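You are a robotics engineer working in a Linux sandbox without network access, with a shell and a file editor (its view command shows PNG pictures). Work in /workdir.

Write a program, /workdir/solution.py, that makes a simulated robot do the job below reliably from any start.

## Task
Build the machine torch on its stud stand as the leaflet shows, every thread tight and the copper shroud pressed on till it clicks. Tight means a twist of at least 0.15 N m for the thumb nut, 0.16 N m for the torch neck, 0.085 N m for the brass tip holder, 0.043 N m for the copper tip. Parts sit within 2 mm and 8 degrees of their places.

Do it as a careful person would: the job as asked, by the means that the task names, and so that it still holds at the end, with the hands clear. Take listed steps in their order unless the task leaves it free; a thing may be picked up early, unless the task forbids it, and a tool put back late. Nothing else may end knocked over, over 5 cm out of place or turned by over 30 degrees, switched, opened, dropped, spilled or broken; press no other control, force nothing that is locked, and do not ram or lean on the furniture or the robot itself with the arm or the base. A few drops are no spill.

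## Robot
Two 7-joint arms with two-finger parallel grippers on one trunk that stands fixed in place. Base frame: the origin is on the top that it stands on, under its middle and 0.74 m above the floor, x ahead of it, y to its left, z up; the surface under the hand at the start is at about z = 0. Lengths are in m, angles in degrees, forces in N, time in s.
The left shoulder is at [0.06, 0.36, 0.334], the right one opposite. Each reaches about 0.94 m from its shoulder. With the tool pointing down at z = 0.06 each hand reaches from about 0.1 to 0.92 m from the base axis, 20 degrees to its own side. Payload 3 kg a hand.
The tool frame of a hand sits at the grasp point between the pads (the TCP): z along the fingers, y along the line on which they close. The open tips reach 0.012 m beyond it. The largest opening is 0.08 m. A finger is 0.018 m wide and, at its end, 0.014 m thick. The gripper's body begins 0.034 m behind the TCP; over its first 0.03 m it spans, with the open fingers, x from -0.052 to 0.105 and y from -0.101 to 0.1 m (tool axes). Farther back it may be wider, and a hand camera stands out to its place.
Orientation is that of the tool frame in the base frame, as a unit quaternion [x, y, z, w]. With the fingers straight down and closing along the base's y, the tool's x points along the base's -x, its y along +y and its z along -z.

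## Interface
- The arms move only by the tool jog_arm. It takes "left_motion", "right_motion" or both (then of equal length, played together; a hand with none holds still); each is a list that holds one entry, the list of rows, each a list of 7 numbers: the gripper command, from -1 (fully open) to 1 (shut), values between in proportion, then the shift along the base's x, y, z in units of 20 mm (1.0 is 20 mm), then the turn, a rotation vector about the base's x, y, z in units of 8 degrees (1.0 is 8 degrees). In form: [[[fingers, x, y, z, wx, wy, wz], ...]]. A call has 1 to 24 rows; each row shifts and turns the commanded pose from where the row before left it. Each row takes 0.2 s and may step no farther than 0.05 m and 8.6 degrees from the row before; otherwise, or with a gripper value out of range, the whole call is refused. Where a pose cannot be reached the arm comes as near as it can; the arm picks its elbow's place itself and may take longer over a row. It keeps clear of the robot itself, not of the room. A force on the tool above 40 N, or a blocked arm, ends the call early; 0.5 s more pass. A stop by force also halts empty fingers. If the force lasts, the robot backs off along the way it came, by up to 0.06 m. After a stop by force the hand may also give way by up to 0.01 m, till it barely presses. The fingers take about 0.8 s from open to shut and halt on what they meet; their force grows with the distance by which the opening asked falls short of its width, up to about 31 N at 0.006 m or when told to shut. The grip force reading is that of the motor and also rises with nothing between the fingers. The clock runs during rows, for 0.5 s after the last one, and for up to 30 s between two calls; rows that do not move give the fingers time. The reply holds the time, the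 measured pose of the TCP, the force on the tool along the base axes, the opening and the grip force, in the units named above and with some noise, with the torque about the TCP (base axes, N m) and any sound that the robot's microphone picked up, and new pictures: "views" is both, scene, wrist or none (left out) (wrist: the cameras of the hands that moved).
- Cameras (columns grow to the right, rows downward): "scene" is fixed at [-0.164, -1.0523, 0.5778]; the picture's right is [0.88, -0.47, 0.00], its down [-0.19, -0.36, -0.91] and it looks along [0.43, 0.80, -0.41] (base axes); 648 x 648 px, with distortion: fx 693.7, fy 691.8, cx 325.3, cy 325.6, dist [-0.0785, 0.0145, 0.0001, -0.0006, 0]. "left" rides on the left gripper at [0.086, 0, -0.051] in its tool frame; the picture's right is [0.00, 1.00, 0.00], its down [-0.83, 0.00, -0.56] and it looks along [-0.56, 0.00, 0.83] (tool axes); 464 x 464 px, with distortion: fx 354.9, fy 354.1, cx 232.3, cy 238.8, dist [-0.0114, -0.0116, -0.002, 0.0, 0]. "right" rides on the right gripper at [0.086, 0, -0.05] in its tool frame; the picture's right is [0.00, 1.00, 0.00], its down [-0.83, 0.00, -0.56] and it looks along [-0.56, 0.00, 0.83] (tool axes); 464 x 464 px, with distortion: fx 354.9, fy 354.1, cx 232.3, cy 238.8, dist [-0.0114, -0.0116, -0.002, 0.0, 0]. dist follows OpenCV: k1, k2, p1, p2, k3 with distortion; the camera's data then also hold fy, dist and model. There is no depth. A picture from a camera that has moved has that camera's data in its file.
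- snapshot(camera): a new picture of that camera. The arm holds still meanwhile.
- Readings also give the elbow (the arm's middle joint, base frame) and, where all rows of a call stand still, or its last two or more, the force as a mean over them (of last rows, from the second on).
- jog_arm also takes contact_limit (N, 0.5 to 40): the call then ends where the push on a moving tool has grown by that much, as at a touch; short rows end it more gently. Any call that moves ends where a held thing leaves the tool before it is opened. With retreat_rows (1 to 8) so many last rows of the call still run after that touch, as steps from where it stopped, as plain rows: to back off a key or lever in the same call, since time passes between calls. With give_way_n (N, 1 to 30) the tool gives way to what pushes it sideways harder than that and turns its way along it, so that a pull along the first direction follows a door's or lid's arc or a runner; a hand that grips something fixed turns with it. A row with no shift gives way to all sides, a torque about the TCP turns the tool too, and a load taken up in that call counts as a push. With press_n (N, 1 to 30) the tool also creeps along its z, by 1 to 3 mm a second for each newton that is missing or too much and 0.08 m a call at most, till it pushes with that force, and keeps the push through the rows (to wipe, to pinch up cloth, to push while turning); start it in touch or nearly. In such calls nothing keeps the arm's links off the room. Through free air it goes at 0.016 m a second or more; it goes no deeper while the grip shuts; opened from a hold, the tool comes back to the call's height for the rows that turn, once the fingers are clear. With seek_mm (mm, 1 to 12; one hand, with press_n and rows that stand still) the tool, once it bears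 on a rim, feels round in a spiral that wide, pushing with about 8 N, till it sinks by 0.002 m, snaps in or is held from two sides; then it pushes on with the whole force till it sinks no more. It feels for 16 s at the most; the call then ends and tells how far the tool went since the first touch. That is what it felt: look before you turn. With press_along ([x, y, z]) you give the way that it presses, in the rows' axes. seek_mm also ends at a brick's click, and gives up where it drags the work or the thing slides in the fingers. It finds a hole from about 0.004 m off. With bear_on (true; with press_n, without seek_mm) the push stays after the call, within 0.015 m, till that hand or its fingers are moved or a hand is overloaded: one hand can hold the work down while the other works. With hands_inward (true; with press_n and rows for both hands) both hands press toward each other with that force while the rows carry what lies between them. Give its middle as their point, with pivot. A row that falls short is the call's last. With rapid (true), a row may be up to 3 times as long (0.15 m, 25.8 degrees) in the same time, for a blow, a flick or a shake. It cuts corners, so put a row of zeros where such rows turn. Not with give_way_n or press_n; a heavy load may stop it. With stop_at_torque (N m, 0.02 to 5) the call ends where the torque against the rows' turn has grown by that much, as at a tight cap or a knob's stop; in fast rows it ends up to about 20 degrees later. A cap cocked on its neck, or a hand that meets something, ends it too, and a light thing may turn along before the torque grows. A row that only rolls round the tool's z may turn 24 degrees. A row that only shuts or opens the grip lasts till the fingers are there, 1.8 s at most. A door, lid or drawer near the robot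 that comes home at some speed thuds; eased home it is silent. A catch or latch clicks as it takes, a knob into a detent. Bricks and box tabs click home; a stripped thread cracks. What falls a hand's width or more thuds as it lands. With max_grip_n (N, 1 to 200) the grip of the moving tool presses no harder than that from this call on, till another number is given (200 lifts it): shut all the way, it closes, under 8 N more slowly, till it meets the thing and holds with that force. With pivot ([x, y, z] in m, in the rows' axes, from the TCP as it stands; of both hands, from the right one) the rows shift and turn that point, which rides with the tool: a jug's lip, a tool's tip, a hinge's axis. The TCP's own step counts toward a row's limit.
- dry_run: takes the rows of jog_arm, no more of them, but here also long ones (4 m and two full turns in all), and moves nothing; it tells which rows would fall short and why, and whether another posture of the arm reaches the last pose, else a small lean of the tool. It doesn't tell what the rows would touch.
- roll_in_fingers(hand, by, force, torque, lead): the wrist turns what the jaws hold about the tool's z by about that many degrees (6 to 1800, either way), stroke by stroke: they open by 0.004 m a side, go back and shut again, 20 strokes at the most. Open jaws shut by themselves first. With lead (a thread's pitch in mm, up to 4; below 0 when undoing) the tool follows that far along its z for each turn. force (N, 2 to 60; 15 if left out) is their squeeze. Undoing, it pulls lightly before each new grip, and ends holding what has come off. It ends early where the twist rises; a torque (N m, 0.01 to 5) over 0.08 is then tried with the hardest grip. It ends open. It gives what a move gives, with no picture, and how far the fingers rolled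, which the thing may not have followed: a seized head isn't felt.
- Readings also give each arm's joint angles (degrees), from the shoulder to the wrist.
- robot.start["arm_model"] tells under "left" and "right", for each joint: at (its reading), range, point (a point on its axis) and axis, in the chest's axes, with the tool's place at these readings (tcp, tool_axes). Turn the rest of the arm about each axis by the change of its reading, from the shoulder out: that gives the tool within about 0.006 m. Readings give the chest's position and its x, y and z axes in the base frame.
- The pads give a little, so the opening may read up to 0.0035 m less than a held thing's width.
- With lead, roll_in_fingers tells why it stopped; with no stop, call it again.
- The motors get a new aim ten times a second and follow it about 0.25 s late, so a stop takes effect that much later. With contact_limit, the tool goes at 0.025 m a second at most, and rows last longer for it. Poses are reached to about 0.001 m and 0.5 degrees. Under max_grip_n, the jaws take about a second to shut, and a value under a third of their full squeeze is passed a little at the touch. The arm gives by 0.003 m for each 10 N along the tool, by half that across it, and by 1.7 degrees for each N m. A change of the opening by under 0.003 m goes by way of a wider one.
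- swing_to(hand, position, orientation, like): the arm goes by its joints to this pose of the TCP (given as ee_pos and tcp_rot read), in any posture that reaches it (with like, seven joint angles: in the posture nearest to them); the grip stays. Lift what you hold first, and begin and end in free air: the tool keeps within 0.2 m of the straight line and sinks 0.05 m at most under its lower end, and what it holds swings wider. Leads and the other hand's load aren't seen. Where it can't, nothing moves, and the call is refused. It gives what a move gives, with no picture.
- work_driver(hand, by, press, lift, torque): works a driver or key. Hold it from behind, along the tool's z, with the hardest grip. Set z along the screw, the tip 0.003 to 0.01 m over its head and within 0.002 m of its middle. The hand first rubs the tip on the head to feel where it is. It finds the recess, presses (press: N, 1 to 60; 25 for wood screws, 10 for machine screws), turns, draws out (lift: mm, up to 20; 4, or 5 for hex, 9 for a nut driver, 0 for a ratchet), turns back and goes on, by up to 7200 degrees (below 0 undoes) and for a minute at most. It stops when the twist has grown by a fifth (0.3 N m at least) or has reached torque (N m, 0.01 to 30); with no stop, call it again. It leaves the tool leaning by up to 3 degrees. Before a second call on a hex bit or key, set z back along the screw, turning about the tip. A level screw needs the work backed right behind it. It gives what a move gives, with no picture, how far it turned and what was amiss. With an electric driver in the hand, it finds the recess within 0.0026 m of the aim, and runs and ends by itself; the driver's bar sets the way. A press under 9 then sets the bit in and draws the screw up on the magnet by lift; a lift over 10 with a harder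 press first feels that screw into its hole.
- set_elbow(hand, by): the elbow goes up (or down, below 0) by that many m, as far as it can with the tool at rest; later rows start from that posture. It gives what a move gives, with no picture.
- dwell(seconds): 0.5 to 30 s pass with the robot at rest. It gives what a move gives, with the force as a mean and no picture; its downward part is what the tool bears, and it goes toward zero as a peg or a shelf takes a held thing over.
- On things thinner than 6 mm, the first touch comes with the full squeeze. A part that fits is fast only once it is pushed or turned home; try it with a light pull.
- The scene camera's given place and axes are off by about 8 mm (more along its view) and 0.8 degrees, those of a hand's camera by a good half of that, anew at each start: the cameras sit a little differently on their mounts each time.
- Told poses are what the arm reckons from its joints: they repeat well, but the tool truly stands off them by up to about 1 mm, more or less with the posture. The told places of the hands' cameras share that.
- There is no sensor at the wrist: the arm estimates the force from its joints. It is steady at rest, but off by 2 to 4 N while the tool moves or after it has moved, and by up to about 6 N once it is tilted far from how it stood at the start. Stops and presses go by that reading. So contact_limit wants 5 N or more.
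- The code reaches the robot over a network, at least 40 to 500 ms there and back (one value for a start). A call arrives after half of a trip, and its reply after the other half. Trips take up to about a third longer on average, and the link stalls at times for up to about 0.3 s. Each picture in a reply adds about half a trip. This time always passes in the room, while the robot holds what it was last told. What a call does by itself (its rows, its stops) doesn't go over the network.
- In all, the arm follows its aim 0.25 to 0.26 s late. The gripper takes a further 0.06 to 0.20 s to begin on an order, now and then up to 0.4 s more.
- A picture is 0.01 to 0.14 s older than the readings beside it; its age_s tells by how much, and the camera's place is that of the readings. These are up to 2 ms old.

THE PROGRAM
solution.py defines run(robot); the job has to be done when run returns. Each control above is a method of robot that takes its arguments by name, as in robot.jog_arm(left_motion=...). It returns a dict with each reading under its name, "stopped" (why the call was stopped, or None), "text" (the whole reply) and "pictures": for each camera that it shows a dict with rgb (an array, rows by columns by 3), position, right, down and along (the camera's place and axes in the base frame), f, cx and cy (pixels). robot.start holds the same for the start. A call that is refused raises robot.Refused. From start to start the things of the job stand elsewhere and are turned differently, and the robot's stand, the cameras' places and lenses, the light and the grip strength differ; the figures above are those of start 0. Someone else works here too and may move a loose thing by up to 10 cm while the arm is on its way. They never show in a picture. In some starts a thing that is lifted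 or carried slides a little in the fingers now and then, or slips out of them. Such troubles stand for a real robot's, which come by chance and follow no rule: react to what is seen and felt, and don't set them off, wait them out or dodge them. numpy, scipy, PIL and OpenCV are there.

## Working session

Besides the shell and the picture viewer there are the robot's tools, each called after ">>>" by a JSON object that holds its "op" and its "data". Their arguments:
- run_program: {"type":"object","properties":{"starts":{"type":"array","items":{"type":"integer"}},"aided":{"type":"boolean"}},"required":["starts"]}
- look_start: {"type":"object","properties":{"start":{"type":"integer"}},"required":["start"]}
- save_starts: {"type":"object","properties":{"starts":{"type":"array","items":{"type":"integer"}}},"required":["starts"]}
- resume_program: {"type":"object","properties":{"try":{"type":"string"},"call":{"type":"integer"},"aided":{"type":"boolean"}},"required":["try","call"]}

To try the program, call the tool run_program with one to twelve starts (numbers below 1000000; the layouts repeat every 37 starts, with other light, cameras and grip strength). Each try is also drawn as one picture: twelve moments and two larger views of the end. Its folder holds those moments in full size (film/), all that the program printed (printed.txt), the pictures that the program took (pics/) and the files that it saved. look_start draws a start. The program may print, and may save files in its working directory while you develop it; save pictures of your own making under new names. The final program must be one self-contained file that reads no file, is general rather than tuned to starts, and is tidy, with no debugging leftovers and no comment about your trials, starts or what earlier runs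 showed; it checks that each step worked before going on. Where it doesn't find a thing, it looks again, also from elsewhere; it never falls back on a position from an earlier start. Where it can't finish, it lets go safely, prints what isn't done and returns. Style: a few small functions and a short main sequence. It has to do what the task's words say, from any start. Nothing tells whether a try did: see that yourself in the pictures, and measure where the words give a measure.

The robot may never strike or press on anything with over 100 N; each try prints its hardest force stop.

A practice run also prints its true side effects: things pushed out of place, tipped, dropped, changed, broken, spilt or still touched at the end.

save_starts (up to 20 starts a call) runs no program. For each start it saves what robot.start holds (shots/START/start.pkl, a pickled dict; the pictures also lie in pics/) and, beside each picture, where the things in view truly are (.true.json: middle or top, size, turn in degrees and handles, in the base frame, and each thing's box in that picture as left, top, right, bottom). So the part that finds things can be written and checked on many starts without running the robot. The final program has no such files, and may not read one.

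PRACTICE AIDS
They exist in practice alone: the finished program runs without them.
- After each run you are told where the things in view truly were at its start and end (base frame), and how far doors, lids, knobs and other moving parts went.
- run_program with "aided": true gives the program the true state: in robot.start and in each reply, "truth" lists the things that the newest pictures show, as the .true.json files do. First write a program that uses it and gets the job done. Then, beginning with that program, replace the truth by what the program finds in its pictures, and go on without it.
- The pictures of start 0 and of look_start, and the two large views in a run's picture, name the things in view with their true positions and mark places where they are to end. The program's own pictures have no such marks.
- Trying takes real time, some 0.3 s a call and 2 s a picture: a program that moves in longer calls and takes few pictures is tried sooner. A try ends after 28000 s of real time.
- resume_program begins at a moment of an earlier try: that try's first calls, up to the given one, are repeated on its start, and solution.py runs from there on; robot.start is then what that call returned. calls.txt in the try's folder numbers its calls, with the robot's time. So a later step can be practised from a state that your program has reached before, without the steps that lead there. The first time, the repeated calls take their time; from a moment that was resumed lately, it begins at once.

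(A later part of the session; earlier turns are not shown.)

```bash
cd /workdir; cat src/c_vision.py
```

```text
# ------------------------------------------------------------------ pictures

EDGE = 0.012   # the change of tone over a pixel that counts as half an edge
DETAIL = 1.5e-4
BLUR = 0.4 * MM
QUARTER = np.array([[0, 1], [-1, 0]], np.float32)


def sample(image, xy, how=cv2.INTER_LINEAR, border=cv2.BORDER_REPLICATE):
    """The image's values at the points (any leading shape)."""
    flat = np.asarray(xy, np.float32).reshape(-1, 2)
    places = np.resize(flat, (math.ceil(max(len(flat), 1) / 200), 200, 2))
    values = cv2.remap(image, places, None, how, borderMode=border)
    return values.reshape(-1, *image.shape[2:])[:len(flat)].reshape(*xy.shape[:-1], *image.shape[2:])


def pixels(image, xy):
    return sample(image, xy, cv2.INTER_NEAREST, cv2.BORDER_CONSTANT)


def hidden(P, eye, things):
    """Which of the points lie behind the things."""
    way, covered = unit(eye - P), np.zeros(len(P), bool)
    for thing in things:
        ahead = np.maximum(((thing.middle - P) * way).sum(1), 0)
        size = thing.shape.size
        if (np.linalg.norm(P + ahead[:, None] * way - thing.middle, axis=1) < size).any():
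            ahead = np.maximum(ahead - size, 1.5 * MM)
            for _ in range(10):
                distance = thing.distance(P + ahead[:, None] * way)
                covered |= distance < -0.2 * MM
                ahead += np.maximum(distance + 0.5 * MM, 1.5 * MM)
    return covered


class View:
    """A picture of a hand's camera, with the camera's corrected pose."""

    def __init__(self, picture, arm):
        self.arm, self.rgb = arm, picture["rgb"]
        self.told = frame(picture["position"], picture["along"], picture["right"])
        self.T, self.tool = self.told @ arm.mount, arm.T
        self.focal, self.centre = (picture["f"], picture["fy"]), (picture["cx"], picture["cy"])
        self.dist = [float(k) for k in picture["dist"]]
        self.size = self.rgb.shape[0]
        self.carried = arm.carried
        self.robot = np.full(self.rgb.shape[:2], 9999, np.uint16)   # how many mm away the robot's own body is

    @property
    def eye(self):
        return self.T[:3, 3]

    @cached_property
    def tones(self):
        """Lightness, red against green, and yellow against blue."""
        rgb = cv2.GaussianBlur(self.rgb.astype(np.float32) / np.float32(self.arm.white), (0, 0), 0.7)
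        r, g, b = cv2.split(np.sqrt(rgb + np.float32(0.05)))
        return cv2.merge([(r + g + b) / 3, 1.2 * (r - g), 1.2 * ((r + g) / 2 - b)])

    @cached_property
    def colours(self):
        """For each pixel, the bits of the colours that it may be."""
        light, a, b = cv2.split(cv2.GaussianBlur(self.tones, (0, 0), 0.7))
        image = cv2.merge([np.degrees(np.arctan2(b, a)), np.hypot(a, b) / light, light])
        bits = sum(cv2.inRange(image, *(tuple(map(float, end)) for end in COLOURS[name])) & BIT[name] for name in COLOURS)
        return np.where(self.robot < 9999, bits & (255 - GREYS), bits)

    @cached_property
    def detail(self):
        """From 0 to 1, how much the lightness changes in every direction near each pixel."""
        least = cv2.cornerMinEigenVal(self.tones[..., 0], 9, 3)
        return least / (least + np.float32(DETAIL))

    def unexplained(self, things):
        """The colours that are left when those of the known things are taken out."""
        bits = self.colours.copy()
        for thing in things:
            for solid in thing.shape.solids:
                xy = self.project(apply(thing.T, solid.corners)).round().astype(np.int32)
                low, high = np.clip([xy.min(0) - 3, xy.max(0) + 4], 0, self.size)
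                if (high > low).all():
                    hull, part = cv2.convexHull(xy - low), bits[low[1]:high[1], low[0]:high[0]]
                    gone = 255 if thing.kind == "leaflet" else KIN.get(solid.colour, GREYS)
                    mask = cv2.fillConvexPoly(np.zeros_like(part), hull, gone)
                    part &= ~cv2.polylines(mask, [hull], True, gone | GREYS, 4)
        return bits

    def project(self, P):
        T = inv(self.T).astype(P.dtype)
        x, y, z = np.moveaxis(P @ T[:3, :3].T + T[:3, 3], -1, 0)
        x, y = (np.clip(v / np.maximum(z, 1e-3), -1.3, 1.3) for v in (x, y))
        k1, k2, p1, p2, _ = self.dist
        rr = x * x + y * y
        stretch = 1 + rr * (k1 + rr * k2) + 2 * (p2 * x + p1 * y)
        return np.stack([(x * stretch + rr * p2) * self.focal[0] + self.centre[0],
                         (y * stretch + rr * p1) * self.focal[1] + self.centre[1]], -1)

    def rays(self, xy):
        """The rays through the pixels, in the camera's frame."""
        K = np.array([[self.focal[0], 0, self.centre[0]], [0, self.focal[1], self.centre[1]], [0, 0, 1]])
        flat = cv2.undistortPoints(np.asarray(xy, float).reshape(-1, 1, 2), K, np.array(self.dist))[:, 0]
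        return np.column_stack([flat, np.ones(len(flat))])

    def depth(self, P):
        return np.maximum((P - self.eye) @ self.T[:3, 2], 0.01)

    def shows(self, P, xy=None):
        """Which of the points are in the picture and not behind the robot."""
        xy = self.project(P) if xy is None else xy
        inside = np.abs(xy - self.size / 2) < self.size / 2 - 4
        return inside[..., 0] & inside[..., 1] & (pixels(self.robot, xy) * MM > self.depth(P))

    def outline(self, thing, others=()):
        """The thing's edge points in sight (in the room, in the picture), their normals, and its faces in sight."""
        edges, tangents, skin, colours = thing.shape.seen_from(apply(inv(thing.T), self.eye))
        P = apply(thing.T, np.vstack([edges, skin]))
        xy = self.project(P)
        covers = [*others, *(load for load in self.carried if load.kind != thing.kind)]
        shown = self.shows(P, xy) & ~hidden(P, self.eye, covers)
        a, b = np.flatnonzero(shown[:len(edges)]), shown[len(edges):]
        along = unit(self.project(P[a] + 1e-4 * tangents[a] @ thing.T[:3, :3].T) - xy[a])
        return P[a], xy[a], along @ QUARTER, xy[len(edges):][b], colours[b], shown.mean()

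    def find_edges(self, xy, normals, width):
        """For each point, the offset along its normal to the likeliest edge, and how clear that edge is (0 to 1)."""
        offsets = np.arange(-width - 1, width + 1.01, 0.5)
        line = xy[:, None] + offsets[:, None] * normals[:, None]
        profiles = [sample(self.tones, line + k * (normals @ QUARTER)[:, None]) for k in (-1, 0, 1)]
        profile = sum(profiles) / 3
        slope = np.linalg.norm(profile[:, 2:] - profile[:, :-2], axis=2)
        left, middle, right = slope[:, :-2], slope[:, 1:-1], slope[:, 2:]
        power = np.maximum(middle ** 2 - 0.5 * ((profiles[2] - profiles[0])[:, 2:-2] ** 2).sum(2), 0)   # a crossing edge has none
        offsets = offsets[2:-2]
        merit = power ** 0.25 * (middle >= left) * (middle >= right) * np.exp(-0.7 * (offsets / width) ** 2)
        best = np.arange(len(xy)), merit.argmax(1)
        l, m, r = left[best], middle[best], right[best]
        between = np.clip(0.25 * (l - r) / np.minimum(l - 2 * m + r, -1e-9), -0.3, 0.3)
        return offsets[best[1]] + between, (merit[best] > 0) * power[best] / (power[best] + EDGE ** 2)

    def edge_share(self, xy, normals, tolerance):
        """Which share of an outline lies on edges, in the direction in which it does so least."""
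        offsets, clear = self.find_edges(xy, normals, round(3.4 * tolerance) / 2)
        found = normals.T @ (normals * (clear * np.exp(-(offsets / tolerance) ** 2))[:, None])
        return np.linalg.eigvals(inv(normals.T @ normals + 0.01 * np.eye(2)) @ found).real.min()


# ------------------------------------------------------------------ finding things in pictures

FREE = (20, 20, 20, 20, 20, 20)        # how far a guess may be off: mm along x, y, z and degrees about them
LEVEL = (20, 20, 0.3, 0.001, 0.001, 20)
FAINT, LIKELY, SURE = 0.14, 0.2, 0.28  # the least ratings of a thing that is kept in sight, found, and checked off
TRUST = 0.5                            # the trust in a thing that was seen or felt there just now


def leeway(thing, spread, about=None):
    """A matrix whose columns are the shifts and turns that the spread allows, along and about the axes of a pose."""
    about = pose(thing.middle) if about is None else about
    columns = np.kron(np.eye(2), about[:3, :3])
    columns[:3, 3:] = np.cross(about[:3, :3].T, thing.middle - about[:3, 3]).T
    return columns * np.array(spread) * np.repeat([MM, np.pi / 180], 3)


def fit(thing, views, spread=FREE, others=(), about=None, first=None):
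    """The thing moved so that its edges lie on those in the views, beginning with its middle at first."""
    columns, centre, size = leeway(thing, spread, about), pose(thing.shape.middle), thing.shape.size
    prior, start = inv(columns).T @ inv(columns), thing.T @ centre
    T = start if first is None else first
    for width in (14, 9, 6, 6, 4, 3, 2, 2, 1.5)[0 if size > 0.09 else 2 if size > 0.04 else 4:]:
        H, g = prior, prior @ np.r_[start[:3, 3] - T[:3, 3], np.radians(turn_of(start[:3, :3] @ T[:3, :3].T))]
        for view in views:
            P, xy, normals = view.outline(Thing(thing.kind, T @ inv(centre)), others)[:3]
            if len(P) < 5:
                continue
            offsets, clear = view.find_edges(xy, normals, width)
            push = np.column_stack([((view.project(P + 1e-4 * e) - xy) * normals).sum(1) * 1e4 for e in np.eye(3)])
            swell = (push * (P - T[:3, 3])).sum(1) * BLUR / size   # an outline may seem a little too large or too small
            J = np.column_stack([push, np.cross(P - T[:3, 3], push), offsets, swell])
            sums = J.T @ (J * (clear / (1 + (offsets / (0.35 * width)) ** 2))[:, None])
            sums -= np.outer(sums[7], sums[7]) / (sums[7, 7] + 1)
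            H, g = H + sums[:6, :6], g + sums[:6, 6]
        T = nudged(T, np.linalg.solve(H, g))
    return Thing(thing.kind, T @ inv(centre))


def rate(thing, views, others=(), trust=0.0):
    """How well the views bear the thing out, from 0 to 1, by its edges and, the less it is trusted, by its colours."""
    sums, weight = np.zeros(3), 0
    for view in views:
        _, xy, normals, faces, bits, share = view.outline(thing, others)
        if len(xy) > 4 and len(faces) > 2:
            play = (0.4 * MM + 0.008 * thing.shape.size) * view.focal[0] / view.depth(thing.middle)
            edge = view.edge_share(xy, normals, max(1.2, play))
            halo = view.project(apply(thing.T, thing.shape.halo(apply(inv(thing.T), view.eye))))
            left = view.unexplained(others)
            colour = 0.35 * (pixels(view.colours, faces) & bits > 0) + 0.65 * (pixels(left, faces) & bits > 0)
            sums += share * np.array([edge, trust + (1 - trust) * colour.mean(), np.mean(pixels(left, halo) & thing.shape.hues > 0)])
            weight += share
    return merit(*sums / max(weight, 0.01)) * min(1, weight / np.clip(0.6 * len(views), 0.6, 1.4))


def clash(thing, others):
    """Which share of the thing would lie in the table or in another thing."""
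    inside = apply(thing.T, thing.shape.skin - 2.5 * MM * thing.shape.normals)
    return max([np.mean(inside[:, 2] < 0)] + [other.shape.is_solid(apply(inv(other.T), inside)).mean() for other in others])


def merit(edge, colour, spill):
    return edge * np.minimum(1, colour / 0.8) ** 0.7 * (1 - spill) ** 1.5


def glance(shape, T, sights, blur):
    """A quick, rough rating of many poses of the shape's middle."""
    sums = weight = 0
    for view, colours in sights:
        toward = np.einsum("nij,ni->nj", T[:, :3, :3], view.eye - T[:, :3, 3])
        used, index = np.unique((toward @ OUTLOOKS.T).argmax(1), return_inverse=True)
        points, bits = (np.array(part)[index] for part in zip(*map(shape.outlook, used)))
        P = apply(T.astype(np.float32), points)
        xy = view.project(P)
        shown = view.shows(P[:, :48], xy[:, :48])
        along = xy[:, 48:96] - xy[:, :48]
        width = max(1.2, float(blur * view.focal[0] / view.depth(T[0, :3, 3])))
        normals = along @ QUARTER * (width / (np.hypot(along[..., :1], along[..., 1:]) + 1e-6))
        step = sample(view.tones, xy[:, :48] + normals) - sample(view.tones, xy[:, :48] - normals)
        step = np.einsum("nij,nij->ni", step, step)
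        seen = pixels(colours, xy[:, 96:])
        sums = sums + np.array([(shown * step / (step + (EDGE * (2.25 + 0.75 * width)) ** 2)).mean(1),
                                (seen[:, :32] & bits > 0).mean(1), (seen[:, 32:] & shape.hues > 0).mean(1)])
        weight = weight + shown.mean(1)
    return merit(*np.minimum(1, sums / np.maximum(weight, min(len(sights), 1.6))))


def track(thing, views, spread, others, about=None):
    """The thing found again, and rated, where it may have moved by about the spread."""
    rng, best, columns = np.random.default_rng(0), thing.T @ pose(thing.shape.middle), leeway(thing, spread, about)

    def odds(middles):
        return np.exp(-0.05 * ((middles - thing.middle) ** 2).sum(-1) / np.linalg.norm(columns[:3], 2) ** 2)

    sights = [(view, view.unexplained(others)) for view in views]
    for scale in (1.5, 0.6, 0.25):
        steps = scale * rng.normal(0, 1, (200, 6)) @ columns.T * (np.arange(200) > 0)[:, None]
        T = pose(best[:3, 3] + steps[:, :3], Rotation.from_rotvec(steps[:, 3:]).as_matrix() @ best[:3, :3])
        best = T[(glance(thing.shape, T, sights, 0.3 * scale * max(spread[:3]) * MM) * odds(T[:, :3, 3])).argmax()]
    stride = min(max(spread[:3]), 1.6) * MM * unit(columns[:3, np.argmax(spread[:3])])
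    firsts = [None, best] + [shifted(thing.T @ pose(thing.shape.middle), k * stride) for k in (-2, -1, 1, 2)]
    options = [fit(thing, views, spread, others, about, first) for first in firsts]
    for option in options:
        option.score = rate(option, views, others, TRUST)
    return max(options, key=lambda option: option.score * odds(option.middle) * (1.1 if option is options[0] else 1))


def in_sight(thing, view, others):
    """Whether the view bears the thing out, as far as it can show it."""
    return rate(thing, [view], others, TRUST) >= FAINT * min(1, view.outline(thing, others)[-1] / 0.6)


def spots(shape, sights, places):
    """Of the places, those where two or more views show a patch of the shape's colours, the best first."""
    bits = np.bitwise_or.reduce(shape.colours[shape.colours != BIT["white"]])
    small_and_grey = not shape.hues and shape.round
    total, count = np.zeros((2, len(places)))
    for view, colours in sights:
        xy = view.project(places)
        shown = view.shows(places, xy)
        if shown.any():
            mask = (colours & GREYS > 0) * view.detail if small_and_grey else (colours & bits > 0).astype(np.float32)
            size = 1 + round(0.8 * shape.width * view.focal[0] / np.median(view.depth(places[shown])))
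            patch = cv2.blur(mask, (size, size)) - 0.8 * cv2.blur(mask, (4 * size, 4 * size))
            total[shown] += np.sqrt(sample(patch, xy[shown]).clip(0))
            count += shown
    evidence = (total / (count + 0.2)) ** 2 * (count > 1)
    least = max(0.03, 0.2 * evidence.max(initial=0))
    while evidence.max(initial=0) > least:
        spot = places[evidence.argmax()]
        evidence[np.linalg.norm((places - spot) * [1, 1, 0.4], axis=1) < max(min(1.7 * shape.radius, 0.06), 0.7 * shape.height)] = 0
        yield spot


def lowering(shape, spot, things):
    """A function that lowers poses of the shape's middle onto the table or the level things near the spot."""
    cells = (np.arange(100) - 50) * 2 * MM
    floor, heights = grid(spot[1] + cells, spot[0] + cells, [0])[:, [1, 0, 2]], np.zeros(100 * 100, np.float32)
    for thing in things:
        if thing.axis[2] > 0.99 and thing.distance(spot[None], 0.1)[0] < 0.08:
            local = apply(inv(thing.T), floor) * [1, 1, 0]
            for solid in thing.shape.solids:
                over = solid.distance(local + (solid.z0 + solid.z1) / 2 * UP) < -1.5 * MM
                heights[over] = np.maximum(heights[over], thing.T[2, 3] + solid.z1)
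    feet = (shape.edges[::1 + len(shape.edges) // 60] - shape.middle) * [1, 1, shape.height / np.ptp(shape.edges[:, 2])]

    def lower(T):
        P = apply(T, feet)
        under = pixels(heights.reshape(100, 100), (P[..., :2] - spot[:2]) / (2 * MM) + 50)
        return shifted(T, (under - P[..., 2]).max(1)[:, None] * UP)
    return lower


def attitudes(kind):
    """The ways in which a thing of that kind may rest, and which of them are level."""
    if kind in FIXTURES:
        tilts = [(0, 0, yaw) for yaw in range(0, 360, 12)]
    elif kind in PLATES:
        tilts = [(tilt, way, yaw) for tilt, way in ((0, 0), (20, 0), (20, 90), (20, 180), (20, 270)) for yaw in range(0, 180, 15)]
    else:
        ends = (0,) if kind in TWO_ENDED else (0, 180)
        tilts = [(end, 0, yaw) for end in ends for yaw in range(0, 60, 60 if SHAPES[kind].round else 20)]
        tilts += [(tilt, 90, yaw) for tilt in (90, 72, 108)[:3 if kind in LONG_PARTS else 1] for yaw in range(0, 180 * len(ends), 15)]
        tilts += [(abs(end - tilt), 0, yaw + tilt) for end in ends for tilt in (30, 60) for yaw in range(0, 360, 60)]
    tilt, way, yaw = np.array(tilts, float).T
    return turn(UP, yaw + way) @ turn(Y, tilt) @ turn(UP, -way), tilt % 90 == 0


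def climb(kind, spot, sights, others):
    """The few likeliest resting poses of the middle near the spot: the best of a grid, bettered by ever smaller steps."""
    shape, rng = SHAPES[kind], np.random.default_rng(0)
    lower = lowering(shape, spot, [] if kind in FIXTURES else others)
    R, level = attitudes(kind)
    shift = 0.11 * shape.width
    offsets = grid(np.arange(-2, 3), np.arange(-2, 3), [0]) * 1.4 * shift + np.linspace(-0.4, 0.4, 25)[rng.permutation(25), None] * (
        R[:, None, :, 2] * max(0, shape.height - shape.width) + R[:, None, :, 0] * (2 * shape.radius - shape.width) * (kind in PLATES))
    T = pose(spot + offsets, R[:, None])
    for keep in (20, 16, 12, 9, 7, 5, 4, 4):
        T = lower(T.reshape(-1, 4, 4)).reshape(T.shape)
        ratings = glance(shape, T.reshape(-1, 4, 4), sights, 0.6 * shift).reshape(T.shape[:2])
        order = np.argsort(-ratings.max(1) * np.where(level, 1, 0.9))[:keep]
        best, level = T[order, ratings.argmax(1)[order]], level[order]
        steps = rng.normal(0, 1, (len(best), 16, 6)) * shift * np.repeat([1, 1.5 / shape.size], 3) * (np.arange(16) > 0)[:, None]
        steps[level, :, 3:5] = 0
        R = Rotation.from_rotvec(steps[..., 3:].reshape(-1, 3)).as_matrix().reshape(-1, 16, 3, 3)
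        T = pose(best[:, None, :3, 3] + steps[..., :3], R @ best[:, None, :3, :3])
        shift = max(0.66 * shift, 0.3 * MM)
    return best


def levelled(thing):
    """The thing turned about its middle till it stands or lies level."""
    tilt, middle = angle(thing.axis, UP), pose(thing.shape.middle)
    slant = unit(np.cross(UP, thing.axis)) * math.radians(90 * round(tilt / 90) - tilt)
    return Thing(thing.kind, nudged(thing.T @ middle, np.r_[0, 0, 0, slant]) @ inv(middle))


def grounded(thing):
    """The thing's pose, put right on the table if it was measured as about there."""
    bottom = min(thing.box[0][2], thing.at(0)[2], thing.at(thing.shape.height)[2])
    return shifted(thing.T, -bottom * UP) if bottom < 4 * MM else thing.T


def refit(thing, views, others):
    """The thing fitted to the views and rated: level, unless it clearly fits better at a slant."""
    options = []
    alone = thing.kind == "die spring" and all(other.distance(thing.middle[None])[0] > thing.shape.size for other in others)
    if alone or angle(thing.axis, levelled(thing).axis) < 15:
        options.append((fit(levelled(thing), views, LEVEL), 1.4 if thing.kind in FIXTURES else 1))
    if thing.kind not in FIXTURES:
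        options.append((fit(thing, views), 0.6 if alone else 0.9))
    for option, odds in options:
        option.score = rate(option, views, others) * odds * max(0, 1 - 4 * clash(option, others))
    return max((option for option, _ in options), key=lambda option: option.score)


def settle_on(kind, middles, views, others):
    """The best thing that comes of these poses of its middle, or of turning the best of them about."""
    shape = SHAPES[kind]
    distinct = [T for i, T in enumerate(middles) if not any(
        np.linalg.norm(T[:3, 3] - U[:3, 3]) < 2 * MM and angle(T[:3, 2], U[:3, 2]) < 10
        and (shape.round or angle(T[:3, 0], U[:3, 0]) < 5) for U in middles[:i])]
    things = [refit(Thing(kind, T @ pose(-shape.middle)), views, others) for T in distinct[:4]]
    flips = [turn(UP, a) for a in (90, 180, 270)] if kind in FIXTURES else [turn(X, 180)] * (kind not in PLATES + TWO_ENDED)
    for _ in range(2 if kind in FIXTURES else 1):
        best = max(things, key=lambda thing: thing.score)
        things += [refit(Thing(kind, best.T @ pose(shape.middle, R) @ pose(-shape.middle)), views, others) for R in flips]
    return max(things, key=lambda thing: thing.score)


def right_way_round(thing, views, others, doubt=1.0):
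    """The thing, or a thumb nut turned end for end about its knurl if that fits better, above all by its hole."""
    def support(option, view):
        seen = track(option, [view], (1, 1, 1, 1, 1, 0.01), others)
        P, xy, normals = view.outline(seen, others)[:3]
        mouth = np.linalg.norm(apply(inv(seen.T), P)[:, :2], axis=1) < 4 * MM
        facing = min(0.3, abs(unit(view.eye - seen.middle) @ seen.axis))
        return seen.score + (facing * view.edge_share(xy[mouth], normals[mouth], 1.6) if mouth.sum() > 5 else 0)

    if thing.kind != "thumb nut":
        return thing
    knurl = thing.shape.solids[1]
    reverse = replace(thing, T=thing.T @ pose((knurl.z0 + knurl.z1) * UP, turn(X, 180)))
    note('   ends', [round(sum(support(option, view) for view in views), 2) for option in (thing, reverse)])
    return reverse if sum(support(reverse, view) - doubt * support(thing, view) for view in views) > 0 else thing


def nearest_views(views, point):
    return sorted((view for view in views if view.shows(point[None])[0]), key=lambda view: np.linalg.norm(view.eye - point))[:4]


def candidates(kind, views, known, tries):
    """Things of that kind that the views may show besides the known ones."""
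    shape, sights = SHAPES[kind], {view: view.unexplained(known) for view in views}
    step = max(3 * MM, shape.width / 8)
    heights = [0.01] if kind in FIXTURES else np.arange(0.006, max(shape.height / 2, shape.width / 2) + 0.02, 0.01)
    eyes = np.array([view.eye for view in views])
    places = grid(np.arange(0.06, 0.62, step), np.arange(eyes[:, 1].min() - 0.2, eyes[:, 1].max() + 0.2, step), heights)
    places = places.astype(np.float32)
    for spot in islice(spots(shape, sights.items(), places), tries):
        close = nearest_views(views, spot)
        near = [thing for thing in known if thing.distance(spot[None], 0.2)[0] < 0.1 + shape.radius]
        yield settle_on(kind, climb(kind, spot, [(view, sights[view]) for view in close], near), close, near)


def lacking(kind, known):
    return COUNTS.get(kind, 1) - sum(thing.kind == kind for thing in known)


def add_fixtures(views, known):
    """Adds to the known things the stand and the boards, where they are missing and the views show them."""
    for kind in (kind for kind in FIXTURES if lacking(kind, known)):
        best = Thing(kind, pose())
        for thing in candidates(kind, views, known, 10):
            best = max(best, thing, key=lambda option: option.score)
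            if best.score > 0.5:
                break
        if best.score > SURE:
            known.append(best)


def take_stock(views, known, mistaken=()):
    """Adds to the known things those missing parts that the views show. Where kinds compete, the best fit wins."""
    def worth(thing):
        return thing.score / (1 + 0.5 * any(m.kind == thing.kind and apart(m.T, thing.T)[0] < 0.015 for m in mistaken))

    for group in (PLATES, LONG_PARTS, SMALL_PARTS, PARTS):
        found = [thing for kind in group if lacking(kind, known)
                 for thing in candidates(kind, views, known, lacking(kind, known) + 2 + 2 * (not SHAPES[kind].hues))]
        while found := [thing for thing in found if lacking(thing.kind, known) and worth(thing) > LIKELY]:
            known.append(max(found, key=worth))
            found.remove(known[-1])
            for i, thing in enumerate(found):
                if known[-1].distance(thing.middle[None], 0.2)[0] < thing.shape.size + 0.02:
                    found[i] = refit(thing, nearest_views(views, thing.middle), known)
```

```bash
cd /workdir; cat src/d_arm.py
```

```text
# ------------------------------------------------------------------ arms

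def balls(xs, ys, zs, r):
    return [(x * MM, y * MM, z * MM, r * MM) for x in xs for y in ys for z in zs]


HAND_BALLS = np.array(
    balls((-9, 9), range(-88, 89, 16), (-46,), 13) + balls((0,), range(-80, 81, 20), (-62, -82), 23)
    + balls((-41,), (-12, 0, 12), (-44, -56), 13) + balls((92,), (0,), (-56,), 24) + balls((55,), (0,), (-74,), 14)
    + balls((0,), (0,), (-130, -165, -200, -240), 47) + balls((0,), (-60, 60), (-123,), 30))
FINGER_BALLS = np.array(
    balls((-6, 0, 6), (3, 7, 11), (9,), 3) + balls((-8, 0, 8), (0.5,), (11.5,), 0.5) + balls((-5, 5), (4, 10), (3, -4), 4.3)
    + balls((-4, 4), (12,), (-13,), 6.5) + balls((-4, 4), (16,), (-21,), 6.5) + balls((-4, 4), (20,), (-29,), 6.5))
POST_BALLS = np.array(balls((0,), (0,), (20, 60), 50) + balls((50,), (0,), (80,), 35)
                      + [ball for z in range(100, 800, 30) for ball in balls((12 - 0.22 * z,), (0,), (z,), 26)])
LINK_RADII = np.array([90, 98, 74, 74, 62, 62, 62, 60, 60, 60, 60, 60, 58, 58, 58, 43, 43, 43, 53, 56]) * MM
GUARD = 0.014           # the robot lets its parts come no nearer to each other
KNUCKLE_GUARD = 0.141   # nor the roots of the fingers to the middle of an arm's foot
TRUNK_LINKS, WRIST_LINKS = 10, 15   # balls before the first never meet the table; the hand may meet them
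ELBOWS = np.array([[-0.7 * bend, 15, bend, 120, 0, 50, 0] for bend in (0, -35, 35, -75, 75)]
                  + [[side * 10, 25, side * 10, 150, side * 145, -10, 0] for side in (-1, 1)])   # wrist turned over


def gripper_balls(gap):
    finger = FINGER_BALLS + [0, gap / 2, 0, 0]
    return np.vstack([finger, finger * [1, -1, 1, 1], HAND_BALLS])


SHY = 0.01 * (np.abs(gripper_balls(0)[:, 1]) > 0.07)   # the robot keeps the ends of a hand that much farther from itself


def ball_gap(a, ra, b, rb):
    """The least gap between two sets of balls, for each posture of a batch."""
    square = (a * a).sum(-1)[..., :, None] + (b * b).sum(-1)[..., None, :] - 2 * a @ np.swapaxes(b, -1, -2)
    return (np.sqrt(np.maximum(square, 0)) - ra[:, None] - rb).min(axis=(-1, -2))


class Chain:
    """The kinematics of one arm, for batches of postures (joint angles in degrees)."""

    def __init__(self, model, chest):
        self.zero = np.array(model["at"])
        self.low, self.high = np.array(model["range"]).T
        self.points = apply(chest, model["point"])
        self.axes = unit(np.array(model["axis"]) @ chest[:3, :3].T)
        x, _, z = np.array(model["tool_axes"])
        self.tool = chest @ frame(model["tcp"], z, x)
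        self.clockwise = np.sign(self.axes[6] @ self.tool[:3, 2])   # the way in which the last joint does up a thread

    def forward(self, Q):
        """Tool poses, joint points and joint axes."""
        turns = np.radians(np.atleast_2d(Q) - self.zero)[:, :, None, None]
        T = np.tile(np.eye(4), (len(turns), 1, 1))
        points, axes = [], []
        for i, (point, axis) in enumerate(zip(self.points, self.axes)):
            points.append(T[:, :3, :3] @ point + T[:, :3, 3])
            axes.append(T[:, :3, :3] @ axis)
            K = np.zeros((4, 4))
            K[:3, :3], K[:3, 3] = np.cross(np.eye(3), axis), np.cross(point, axis)
            T = T @ (np.eye(4) + np.sin(turns[:, i]) * K + (1 - np.cos(turns[:, i])) * (K @ K))
        return T @ self.tool, np.stack(points, 1), np.stack(axes, 1)

    def solve(self, goals, Q, rounds=4, free=False):
        """Postures near Q that reach the goals, and which of them do. If free, the last joint may wrap round."""
        Q = np.array(Q, float)
        for i in range(rounds + 1):
            T, points, axes = self.forward(Q)
            twist = Rotation.from_matrix(goals[:, :3, :3] @ np.swapaxes(T[:, :3, :3], 1, 2)).as_rotvec()
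            error = np.hstack([goals[:, :3, 3] - T[:, :3, 3], 0.3 * twist])
            if i == rounds:
                break
            J = np.concatenate([np.cross(axes, T[:, None, :3, 3] - points), 0.3 * axes], axis=2)
            eased = J * np.array([1, 1, 0.05 if free else 1, 1, 1, 1, 1])[:, None]
            square = np.swapaxes(J, 1, 2) @ eased + 1e-4 * np.eye(6)
            step = np.degrees(eased @ np.linalg.solve(square, error[..., None]))[..., 0]
            Q += step * np.minimum(1, 35 / np.maximum(np.abs(step).max(1, keepdims=True), 1e-9))
            Q[:, :6] = np.clip(Q[:, :6], self.low[:6] + 2, self.high[:6] - 2)
        if free:
            middle = (self.low[6] + self.high[6]) / 2
            Q[:, 6] = (Q[:, 6] - middle + 180) % 360 - 180 + middle
        return Q, (np.linalg.norm(error, axis=1) < 0.4 * MM) & (self.slack(Q) > 1.5)

    def slack(self, Q):
        return np.minimum(Q - self.low, self.high - Q).min(-1)

    def wound(self, Q):
        """How far the last joint has gone clockwise from its stop."""
        return (Q[..., 6] - (self.low[6] if self.clockwise > 0 else self.high[6])) * self.clockwise

    def postures(self, goals, seeds=ELBOWS):
        """Postures for each goal, one from each seed that leads there: (index of the goal, posture)."""
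        index = np.repeat(np.arange(len(goals)), len(seeds))
        wrist = goals[index, :3, 3] - 0.2 * goals[index, :3, 2] - self.points[1]
        Q = np.tile(seeds, (len(goals), 1))
        Q[:, 0] += np.degrees(np.arctan2(wrist[:, 1], wrist[:, 0])) * self.axes[0, 2]
        T = self.forward(Q)[0]
        x = np.einsum("nij,ni->nj", T[:, :3, :3], goals[index, :3, 0])
        Q[:, 6] += np.degrees(np.arctan2(x[:, 1], x[:, 0])) * self.clockwise
        Q, good = self.solve(goals[index], Q, rounds=18, free=True)
        return index[good], Q[good]

    def links(self, Q):
        """Tool poses and the middles of the balls that stand for the links, from the foot to the wrist."""
        T, P, A = self.forward(Q)
        shoulder, upper, elbow, wrist = P[:, 1], P[:, 2], P[:, 3], P[:, 5]
        fore = wrist + ((elbow - wrist) * A[:, 4]).sum(1, keepdims=True) * A[:, 4]
        foot, aside = shoulder * [1, 1, 0], A[:, 5] * self.axes[0, 2]   # the arms are mirror images
        middles = [foot + [0, 0, 0.05], foot + [-0.08, 0, 0.05], foot + 0.14 * UP, foot + 0.21 * UP]
        middles += [shoulder + s * A[:, 1] for s in (-0.07, 0, 0.07)]
        middles += [shoulder + t * (upper - shoulder) for t in (0.35, 0.55, 0.75)]
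        middles += [elbow + s * A[:, 3] for s in (-0.055, 0.055)]
        middles += [fore + t * (wrist - fore) for t in (0.15, 0.3, 0.43)]
        middles += [fore + t * (wrist - fore) + 0.075 * aside for t in (0.55, 0.7, 0.85)]
        middles += [wrist + s * aside for s in (0.08, 0.02)]
        return T, np.stack(middles, 1)


class Arm:
    """One arm: its readings, what it holds, how near it comes to things, and its moves."""

    def __init__(self, cell, side):
        self.cell, self.side = cell, side
        start = cell.readings
        self.chain = Chain(start["arm_model"][side], pose(start["chest position"], np.array(start["chest axes"]).T))
        self.foot = self.chain.points[1] * [1, 1, 0]
        self.aim, self.opening = self.T, self.gap   # what the arm and the fingers were last told
        self.load = None        # the held thing, with its pose in the tool frame
        self.held = 0.0         # the opening of the fingers on it
        self.up = -UP           # the way up in the tool frame, when the load was last measured
        self.mount = np.eye(4)  # the camera's true pose in the frame of its told one
        self.white = None       # the table's colour, as the camera sees it

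    def reading(self, name):
        return np.array(self.cell.readings[f"{self.side}_{name}"])

    @property
    def q(self):
        return self.reading("joint angles")

    @property
    def T(self):
        return pose(self.reading("ee_pos"), Rotation.from_quat(self.reading("tcp_rot")).as_matrix())

    @property
    def gap(self):
        return float(self.reading("finger_gap"))

    @property
    def carried(self):
        """A list of the held thing, as it is in the room."""
        return [] if self.load is None else [Thing(self.load.kind, self.T @ self.load.T)]

    @property
    def other(self):
        return next(arm for arm in self.cell.arms if arm is not self)

    def body(self, Q, gap, tool=None):
        """Middles and radii of the balls of the links and the gripper."""
        T, links = self.chain.links(Q)
        T = T if tool is None else tool[None]
        hand = gripper_balls(gap)
        middles = hand[:, :3] @ np.swapaxes(T[:, :3, :3], 1, 2) + T[:, None, :3, 3]
        return np.concatenate([links, middles], axis=1), np.r_[LINK_RADII, hand[:, 3]]

    def robot_gap(self, Q, opening=None, other_q=None):
        """The gap to the robot's own body, for each posture."""
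        P, r = self.body(Q, self.opening if opening is None else opening)
        big = r > 0.012
        big[len(LINK_RADII):len(LINK_RADII) + 2 * len(FINGER_BALLS):6] = True
        P, r = P[:, big], (r + np.r_[0 * LINK_RADII, SHY])[big]
        theirs, their_r = self.other.body(self.other.q if other_q is None else other_q, self.other.opening)
        fixed, fixed_r = np.vstack([theirs[0, big], POST_BALLS[:, :3]]), np.r_[their_r[big], POST_BALLS[:, 3]]
        own = ball_gap(P[:, :TRUNK_LINKS - 1], r[:TRUNK_LINKS - 1], P[:, WRIST_LINKS + 1:], r[WRIST_LINKS + 1:])
        return np.minimum(own, ball_gap(P[:, 7:], r[7:], fixed, fixed_r))

    def room_gap(self, Q):
        """The gap of the arm and its load to the table and the things on it, for each posture."""
        P, r = self.body(Q, self.opening)
        gap = (self.cell.distance(P[:, TRUNK_LINKS:], (), 0.1) - r[TRUNK_LINKS:]).min(1)
        if self.load is not None:
            corners = apply(self.chain.forward(Q)[0] @ self.load.T, self.load.shape.corners)
            gap = np.minimum(gap, self.cell.distance(corners).min(1))
        return gap

    # -- moves

    def rows(self, goal, speed=1.0):
        shift, twist = goal[:3, 3] - self.aim[:3, 3], turn_of(goal[:3, :3] @ self.aim[:3, :3].T)
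        n = max(1, math.ceil(max(np.linalg.norm(shift) / 0.03, np.linalg.norm(twist) / 8) / speed))
        return [[1 - self.opening / 0.04, *(shift / n / 0.02).tolist(), *(twist / n / 8).tolist()]] * n

    def jog(self, rows, **options):
        for i in range(0, len(rows), 24):
            reply = self.cell.call("jog_arm", **{self.side + "_motion": [rows[i:i + 24]]}, **options)
            step = np.sum(rows[i:i + 24], axis=0)[1:] * np.repeat([0.02, math.radians(8)], 3)
            if "row's line" in str(reply["stopped"]):
                self.aim = shifted(self.aim, unit(step[:3]) * (unit(step[:3]) @ (self.T - self.aim)[:3, 3]))
            elif reply["stopped"] or "press_n" in options or "out of reach" in reply["text"]:
                self.aim = self.T
            else:
                self.aim = nudged(self.aim, step)
            self.check_load(reply)
            if reply["stopped"]:
                break
        return reply

    def check_load(self, reply):
        """After a stop or a change of the opening, feels whether the load is still between the fingers."""
        if self.load is not None and (reply["stopped"] or self.gap < self.held - 3 * MM):
            self.cell.call("jog_arm", **{self.side + "_motion": [[[1, 0, 0, 0, 0, 0, 0]]]})
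            if self.gap < 3 * MM:
                kind, self.load, self.cell.last_seen = self.load.kind, None, self.T[:3, 3] * [1, 1, 0]
                raise Mishap(f"the {kind} slipped out of the fingers")
            if self.gap < self.held - 3 * MM:
                self.held, self.load.T = self.gap, shifted(self.load.T, -0.015 * self.T[2, :3])
                raise Mishap(f"the {self.load.kind} has slid down to a thinner end")

    def slide(self, goal, speed=1.0, **options):
        """Goes straight to the goal."""
        return self.jog(self.rows(goal, speed), **options)

    def reach(self, goal, **options):
        """Goes straight to the goal and makes sure that it got there."""
        if not self.slide(goal, **options)["stopped"] and 1.2 * MM < apart(self.T, goal)[0] < 5 * MM:
            self.aim = self.T
            self.slide(goal, **options)
        if apart(self.T, goal)[0] > 2.5 * MM:
            raise Mishap(f"the {self.side} hand is held up")

    def back_off(self, by, speed=1.0):
        self.slide(self.aim @ pose([0, 0, -by]), speed)

    def set_fingers(self, opening, **options):
        self.opening = float(np.clip(opening, 0, 0.08))
        return self.jog([[1 - self.opening / 0.04, 0, 0, 0, 0, 0, 0]], **options)

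    def follow(self, Q, goals, steps=5):
        """The postures in which the arm gets from Q straight to the goals, and which of them it reaches."""
        T = self.chain.forward(Q)[0]
        twist = Rotation.from_matrix(goals[:, :3, :3] @ np.swapaxes(T[:, :3, :3], 1, 2)).as_rotvec()
        good, trail = np.ones(len(T), bool), []
        for t in np.linspace(0, 1, steps + 1)[1:]:
            between = T + t * (goals - T)
            between[:, :3, :3] = Rotation.from_rotvec(t * twist).as_matrix() @ T[:, :3, :3]
            Q, reached = self.chain.solve(between, np.atleast_2d(Q), rounds=3)
            good &= reached
            trail.append(Q)
        return np.stack(trail, 1), good

    def ways_in(self, goals, starts, opening):
        """Postures at the starts from which the arm goes straight to the goals: (index of the goal, posture, cost)."""
        index, Q = self.chain.postures(goals)
        if not len(Q):
            return index, Q, np.zeros(0)
        trail, good = self.follow(Q, starts[index], 3)
        first, resting = trail[:, -1], self.other.rest(goals[0, :3, 3])
        links = self.chain.links(Q)[1][:, TRUNK_LINKS:]
        room = (self.cell.distance(links, (), 0.1) - LINK_RADII[TRUNK_LINKS:]).min(1)
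        near = np.minimum(self.robot_gap(Q, opening, resting), self.robot_gap(first, opening, resting))
        cost = self.effort(first) + np.maximum(0, 12 - self.chain.slack(Q)) / 6 + np.maximum(0, 0.035 - near) * 150 * (1 + self.cell.mishaps)
        good &= (room > 0.008) & (near > GUARD) & (self.chain.slack(Q) > 3)
        return index[good], first[good], cost[good]

    def margin(self, Q, other_q=None):
        """By how much the postures keep clearer than a free move needs."""
        return np.minimum(self.room_gap(Q) - 0.026, self.robot_gap(Q, None, other_q) - 0.024)

    def leg_is_clear(self, a, b):
        Q = np.linspace(a, b, 3 + int(np.abs(b - a).max() / 2.5))
        T = self.chain.forward(Q)[0]
        z, margin = T[:, 2, 3], self.margin(Q)
        from_end = [np.linalg.norm(T[:, :3, 3] - T[i, :3, 3], axis=1) for i in (0, -1)]
        need = np.minimum(0, np.minimum(margin[0] + 0.2 * from_end[0], margin[-1] + 0.2 * from_end[1]) - 0.002)
        return (margin >= need).all() and z.min() > min(z[0], z[-1]) - 0.04

    def stations(self, q):
        """Postures above q, by way of which the arm may leave or reach it."""
        T = self.chain.forward(q)[0][0]
        toward = unit((self.foot + [0.35, 0, 0] - T[:3, 3]) * [1, 1, 0])
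        goals = np.array([shifted(T, h * (UP + k * toward)) for h in (0.04, 0.08, 0.14, 0.22, 0.32) for k in (0, 0.6)])
        trail, good = self.follow(np.tile(q, (len(goals), 1)), goals)
        raised = q - np.outer([8, 16, 30], np.eye(7)[1])
        return [s for s in (*trail[good, -1], *raised) if self.margin(s)[0] > 0 and self.leg_is_clear(q, s)]

    def route(self, goal):
        """Postures that lead to the goal by clear legs, or None. Ways grow from both ends till two of them meet."""
        if self.leg_is_clear(self.q, goal):
            return [goal]
        outs, ins = ([[q]] + [[q, station] for station in self.stations(q)] for q in (self.q, goal))
        pairs = sorted(((i, j) for i in range(len(outs)) for j in range(len(ins))), key=lambda ij: max(ij) + sum(ij))
        for i, j in pairs[1:40]:
            if self.leg_is_clear(outs[i][-1], ins[j][-1]):
                return outs[i][1:] + ins[j][::-1]
        rng, middle = np.random.default_rng(0), (self.q + goal) / 2 * [1, 0, 1, 0, 1, 0, 1] + [0, 0, 0, 100, 0, 70, 0]
        for ways, others in [(outs, ins), (ins, outs)] * 100:
            way = ways[rng.integers(len(ways))]
            via = way[-1] + rng.random() * (rng.random(7) < 0.6) * (middle - way[-1] + rng.normal(0, 30, 7))
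            if self.chain.slack(via) > 4 and self.margin(via)[0] > 0 and self.leg_is_clear(way[-1], via):
                ways.append(way + [via])
                nearest = min(others, key=lambda other: np.abs(other[-1] - via).sum())
                if self.leg_is_clear(via, nearest[-1]):
                    return ways[-1][1:] + nearest[::-1] if ways is outs else nearest[1:] + ways[-1][::-1]
        return None

    def swing_to(self, q):
        """Tells whether the robot agreed to swing to the posture."""
        T = self.chain.forward(q)[0][0]
        try:
            reply = self.cell.call("swing_to", hand=self.side, position=T[:3, 3].tolist(), like=q.tolist(),
                                   orientation=Rotation.from_matrix(T[:3, :3]).as_quat().tolist())
        except self.cell.robot.Refused:
            return False
        self.aim = self.T if reply["stopped"] else T
        self.check_load(reply)
        return True

    def swing(self, end):
        """Goes by its joints straight to the posture, by rows where a swing is refused. Tells whether it got there."""
        legs = math.ceil(np.abs((end - self.q) / [50, 50, 50, 50, 70, 70, 150]).max())
        stops = np.linspace(self.q, end, 4 * legs + 1)[1:]
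        while len(stops):
            done = next((n for n in range(min(4, len(stops)), 0, -1) if self.swing_to(stops[n - 1])), 0)
            goal, stops = self.chain.forward(stops[max(0, done - 1)])[0][0], stops[max(1, done):]
            if not done:
                self.slide(goal)
            if self.cell.readings["stopped"] or apart(self.T, goal)[0] > 0.01:
                return False
        return True

    def travel(self, goal):
        """Swings to the posture by a clear way. Tells whether it got there."""
        route = self.route(goal)
        return route is not None and all(self.swing(end) for end in route)

    def strain(self, Q):
        """What speaks against each posture: a joint near its end, the elbow aside, the wrist turned over."""
        return np.maximum(0, 12 - self.chain.slack(Q)) / 12 + (Q[..., 2] / 60) ** 2 + (Q[..., 4] / 130) ** 2

    def effort(self, Q):
        """The strain of each posture, and the length of the way to it."""
        return self.strain(Q) + np.abs((Q - self.q) * [1, 1, 1, 1, 0.6, 0.6, 0.35]).max(1) / 100

    def go_to_any(self, goals, costs):
        """Travels to the easiest of the goals that is clear. Gives its index, or None."""
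        goals = np.array(goals)
        index, Q = self.chain.postures(goals)
        trail, near = self.follow(np.tile(self.q, (len(goals), 1)), goals)
        index, Q = np.r_[index, np.flatnonzero(near)], np.vstack([Q, trail[near, -1]])
        if not len(Q):
            return None
        cost = self.effort(Q) + np.maximum(0, 0.04 - self.robot_gap(Q)) * 120 + np.asarray(costs)[index]
        cost[self.margin(Q) < -0.008] = np.inf
        for k in np.argsort(cost)[:5]:
            if np.isfinite(cost[k]) and self.travel(Q[k]):
                return index[k]
        return None

    def unease(self, point):
        """How badly the arm is placed for work at the point."""
        reach = np.linalg.norm((point - self.foot)[:2])
        return max(0.36 - reach, 1.5 * (reach - 0.55), 0) + 0.08 * (self.bearing < self.other.bearing)

    @property
    def bearing(self):
        """The way in which the arm points: 0 is straight ahead, below 0 is outward."""
        return self.q[0] + self.q[2]

    def rest(self, point):
        """A posture that is out of the way while the other arm works at the point."""
        toward = math.degrees(math.atan2(point[1] - self.foot[1], point[0] - self.foot[0])) * self.chain.axes[0, 2]
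        return np.array([np.clip(toward - 110, -150, -50), 10, 0, 120, 0, 50, -45])

    def make_room(self, point):
        rest = self.rest(point)
        if np.abs(self.q - rest)[[1, 3, 5]].max() > 12 or self.bearing > rest[0] + 12:
            if not self.travel(np.r_[rest[:6], self.q[6]]) and not self.travel(rest):
                raise Mishap(f"the {self.side} arm finds no way to its resting place")


class Cell:
    """The robot and what is known of the things around it."""

    def __init__(self, robot):
        self.robot, self.readings = robot, dict(robot.start)
        self.things = []        # all that is known to stand on the table
        self.built = []         # of these, the stand and the parts that are in their places
        self.in_work = None     # the part that is on its place but not yet checked or tight
        self.mistaken = []      # what a closer look did not bear out
        self.last_seen = None   # the place where a part went missing
        self.clicked = False    # whether a click was heard since a part began to go on
        self.mishaps = 0
        self.arms = [Arm(self, "left"), Arm(self, "right")]
        feet = [np.column_stack([arm.chain.links(arm.q)[1][0, :4], LINK_RADII[:4]]) for arm in self.arms]
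        self.fixed = np.vstack(feet + [POST_BALLS[:16]])   # balls of those parts of the robot that never move

    def call(self, name, **arguments):
        reply = getattr(self.robot, name)(**arguments)
        self.readings.update(reply)
        self.clicked = "snap" in str(reply.get("heard")) or "click" in str(reply.get("heard")) or self.clicked
        return reply

    @property
    def loose(self):
        return [thing for thing in self.things if thing.kind in PARTS and thing not in self.built]

    def whim(self, count):
        """Random costs that grow with the mishaps of the present step, so that a new try goes another way."""
        return np.random.default_rng(self.mishaps).random(count) * min(self.mishaps, 3)

    def around(self, thing):
        """The other things that are near enough to hide it."""
        return [other for other in self.things
                if other is not thing and other.distance(thing.middle[None], 0.3)[0] < 0.1 + thing.shape.size]

    def hand_gap(self, tools, gap, skip=(), within=0.012):
        """How near a gripper with that opening comes to the table, the things and the robot's base, at each tool pose."""
        hand = gripper_balls(gap)
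        P = hand[:, :3] @ np.swapaxes(tools[:, :3, :3], 1, 2) + tools[:, None, :3, 3]
        small, knuckles = hand[:, 3] < 0.01, (tools @ [0, 0, -0.027, 1])[:, :3]
        knuckles[:, 2] = np.maximum(knuckles[:, 2] - 0.095, 0)
        return np.minimum(within, np.min([
            (self.distance(P[:, small], skip, within + 0.007) - hand[small, 3]).min(1),
            (self.distance(P[:, ~small], skip, within + 0.06) - hand[~small, 3] + 0.04 * hand[~small, 2]).min(1),
            ball_gap(P[:, ~small], (hand[:, 3] + SHY)[~small], self.fixed[:, :3], self.fixed[:, 3]) - GUARD,
            *(np.linalg.norm(knuckles - arm.foot, axis=1) - KNUCKLE_GUARD for arm in self.arms)], axis=0))

    def elbow_room(self, P):
        """How far the points are from the nearest of the arms' feet and the post between them, seen from above."""
        return np.min([np.linalg.norm((P - foot)[..., :2], axis=-1) for foot in (self.arms[0].foot, self.arms[1].foot, 0 * X)], axis=0)

    def freedom(self, point):
        """A rating of the elbow room: a standing part needs less of it than one that lies."""
        return np.interp(self.elbow_room(point), [0, 0.155, 0.21], [0, 15.5, 19])

    def distance(self, P, skip=(), within=0.05):
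        """How far the points are from the table, the wall behind it and the things."""
        low, high = P.reshape(-1, 3).min(0) - within, P.reshape(-1, 3).max(0) + within
        gaps = [thing.distance(P, within) for thing in self.things
                if thing not in skip and (thing.box[0] < high).all() and (thing.box[1] > low).all()]
        return np.min(gaps + [P[..., 2], 0.74 - P[..., 0]], axis=0)
```

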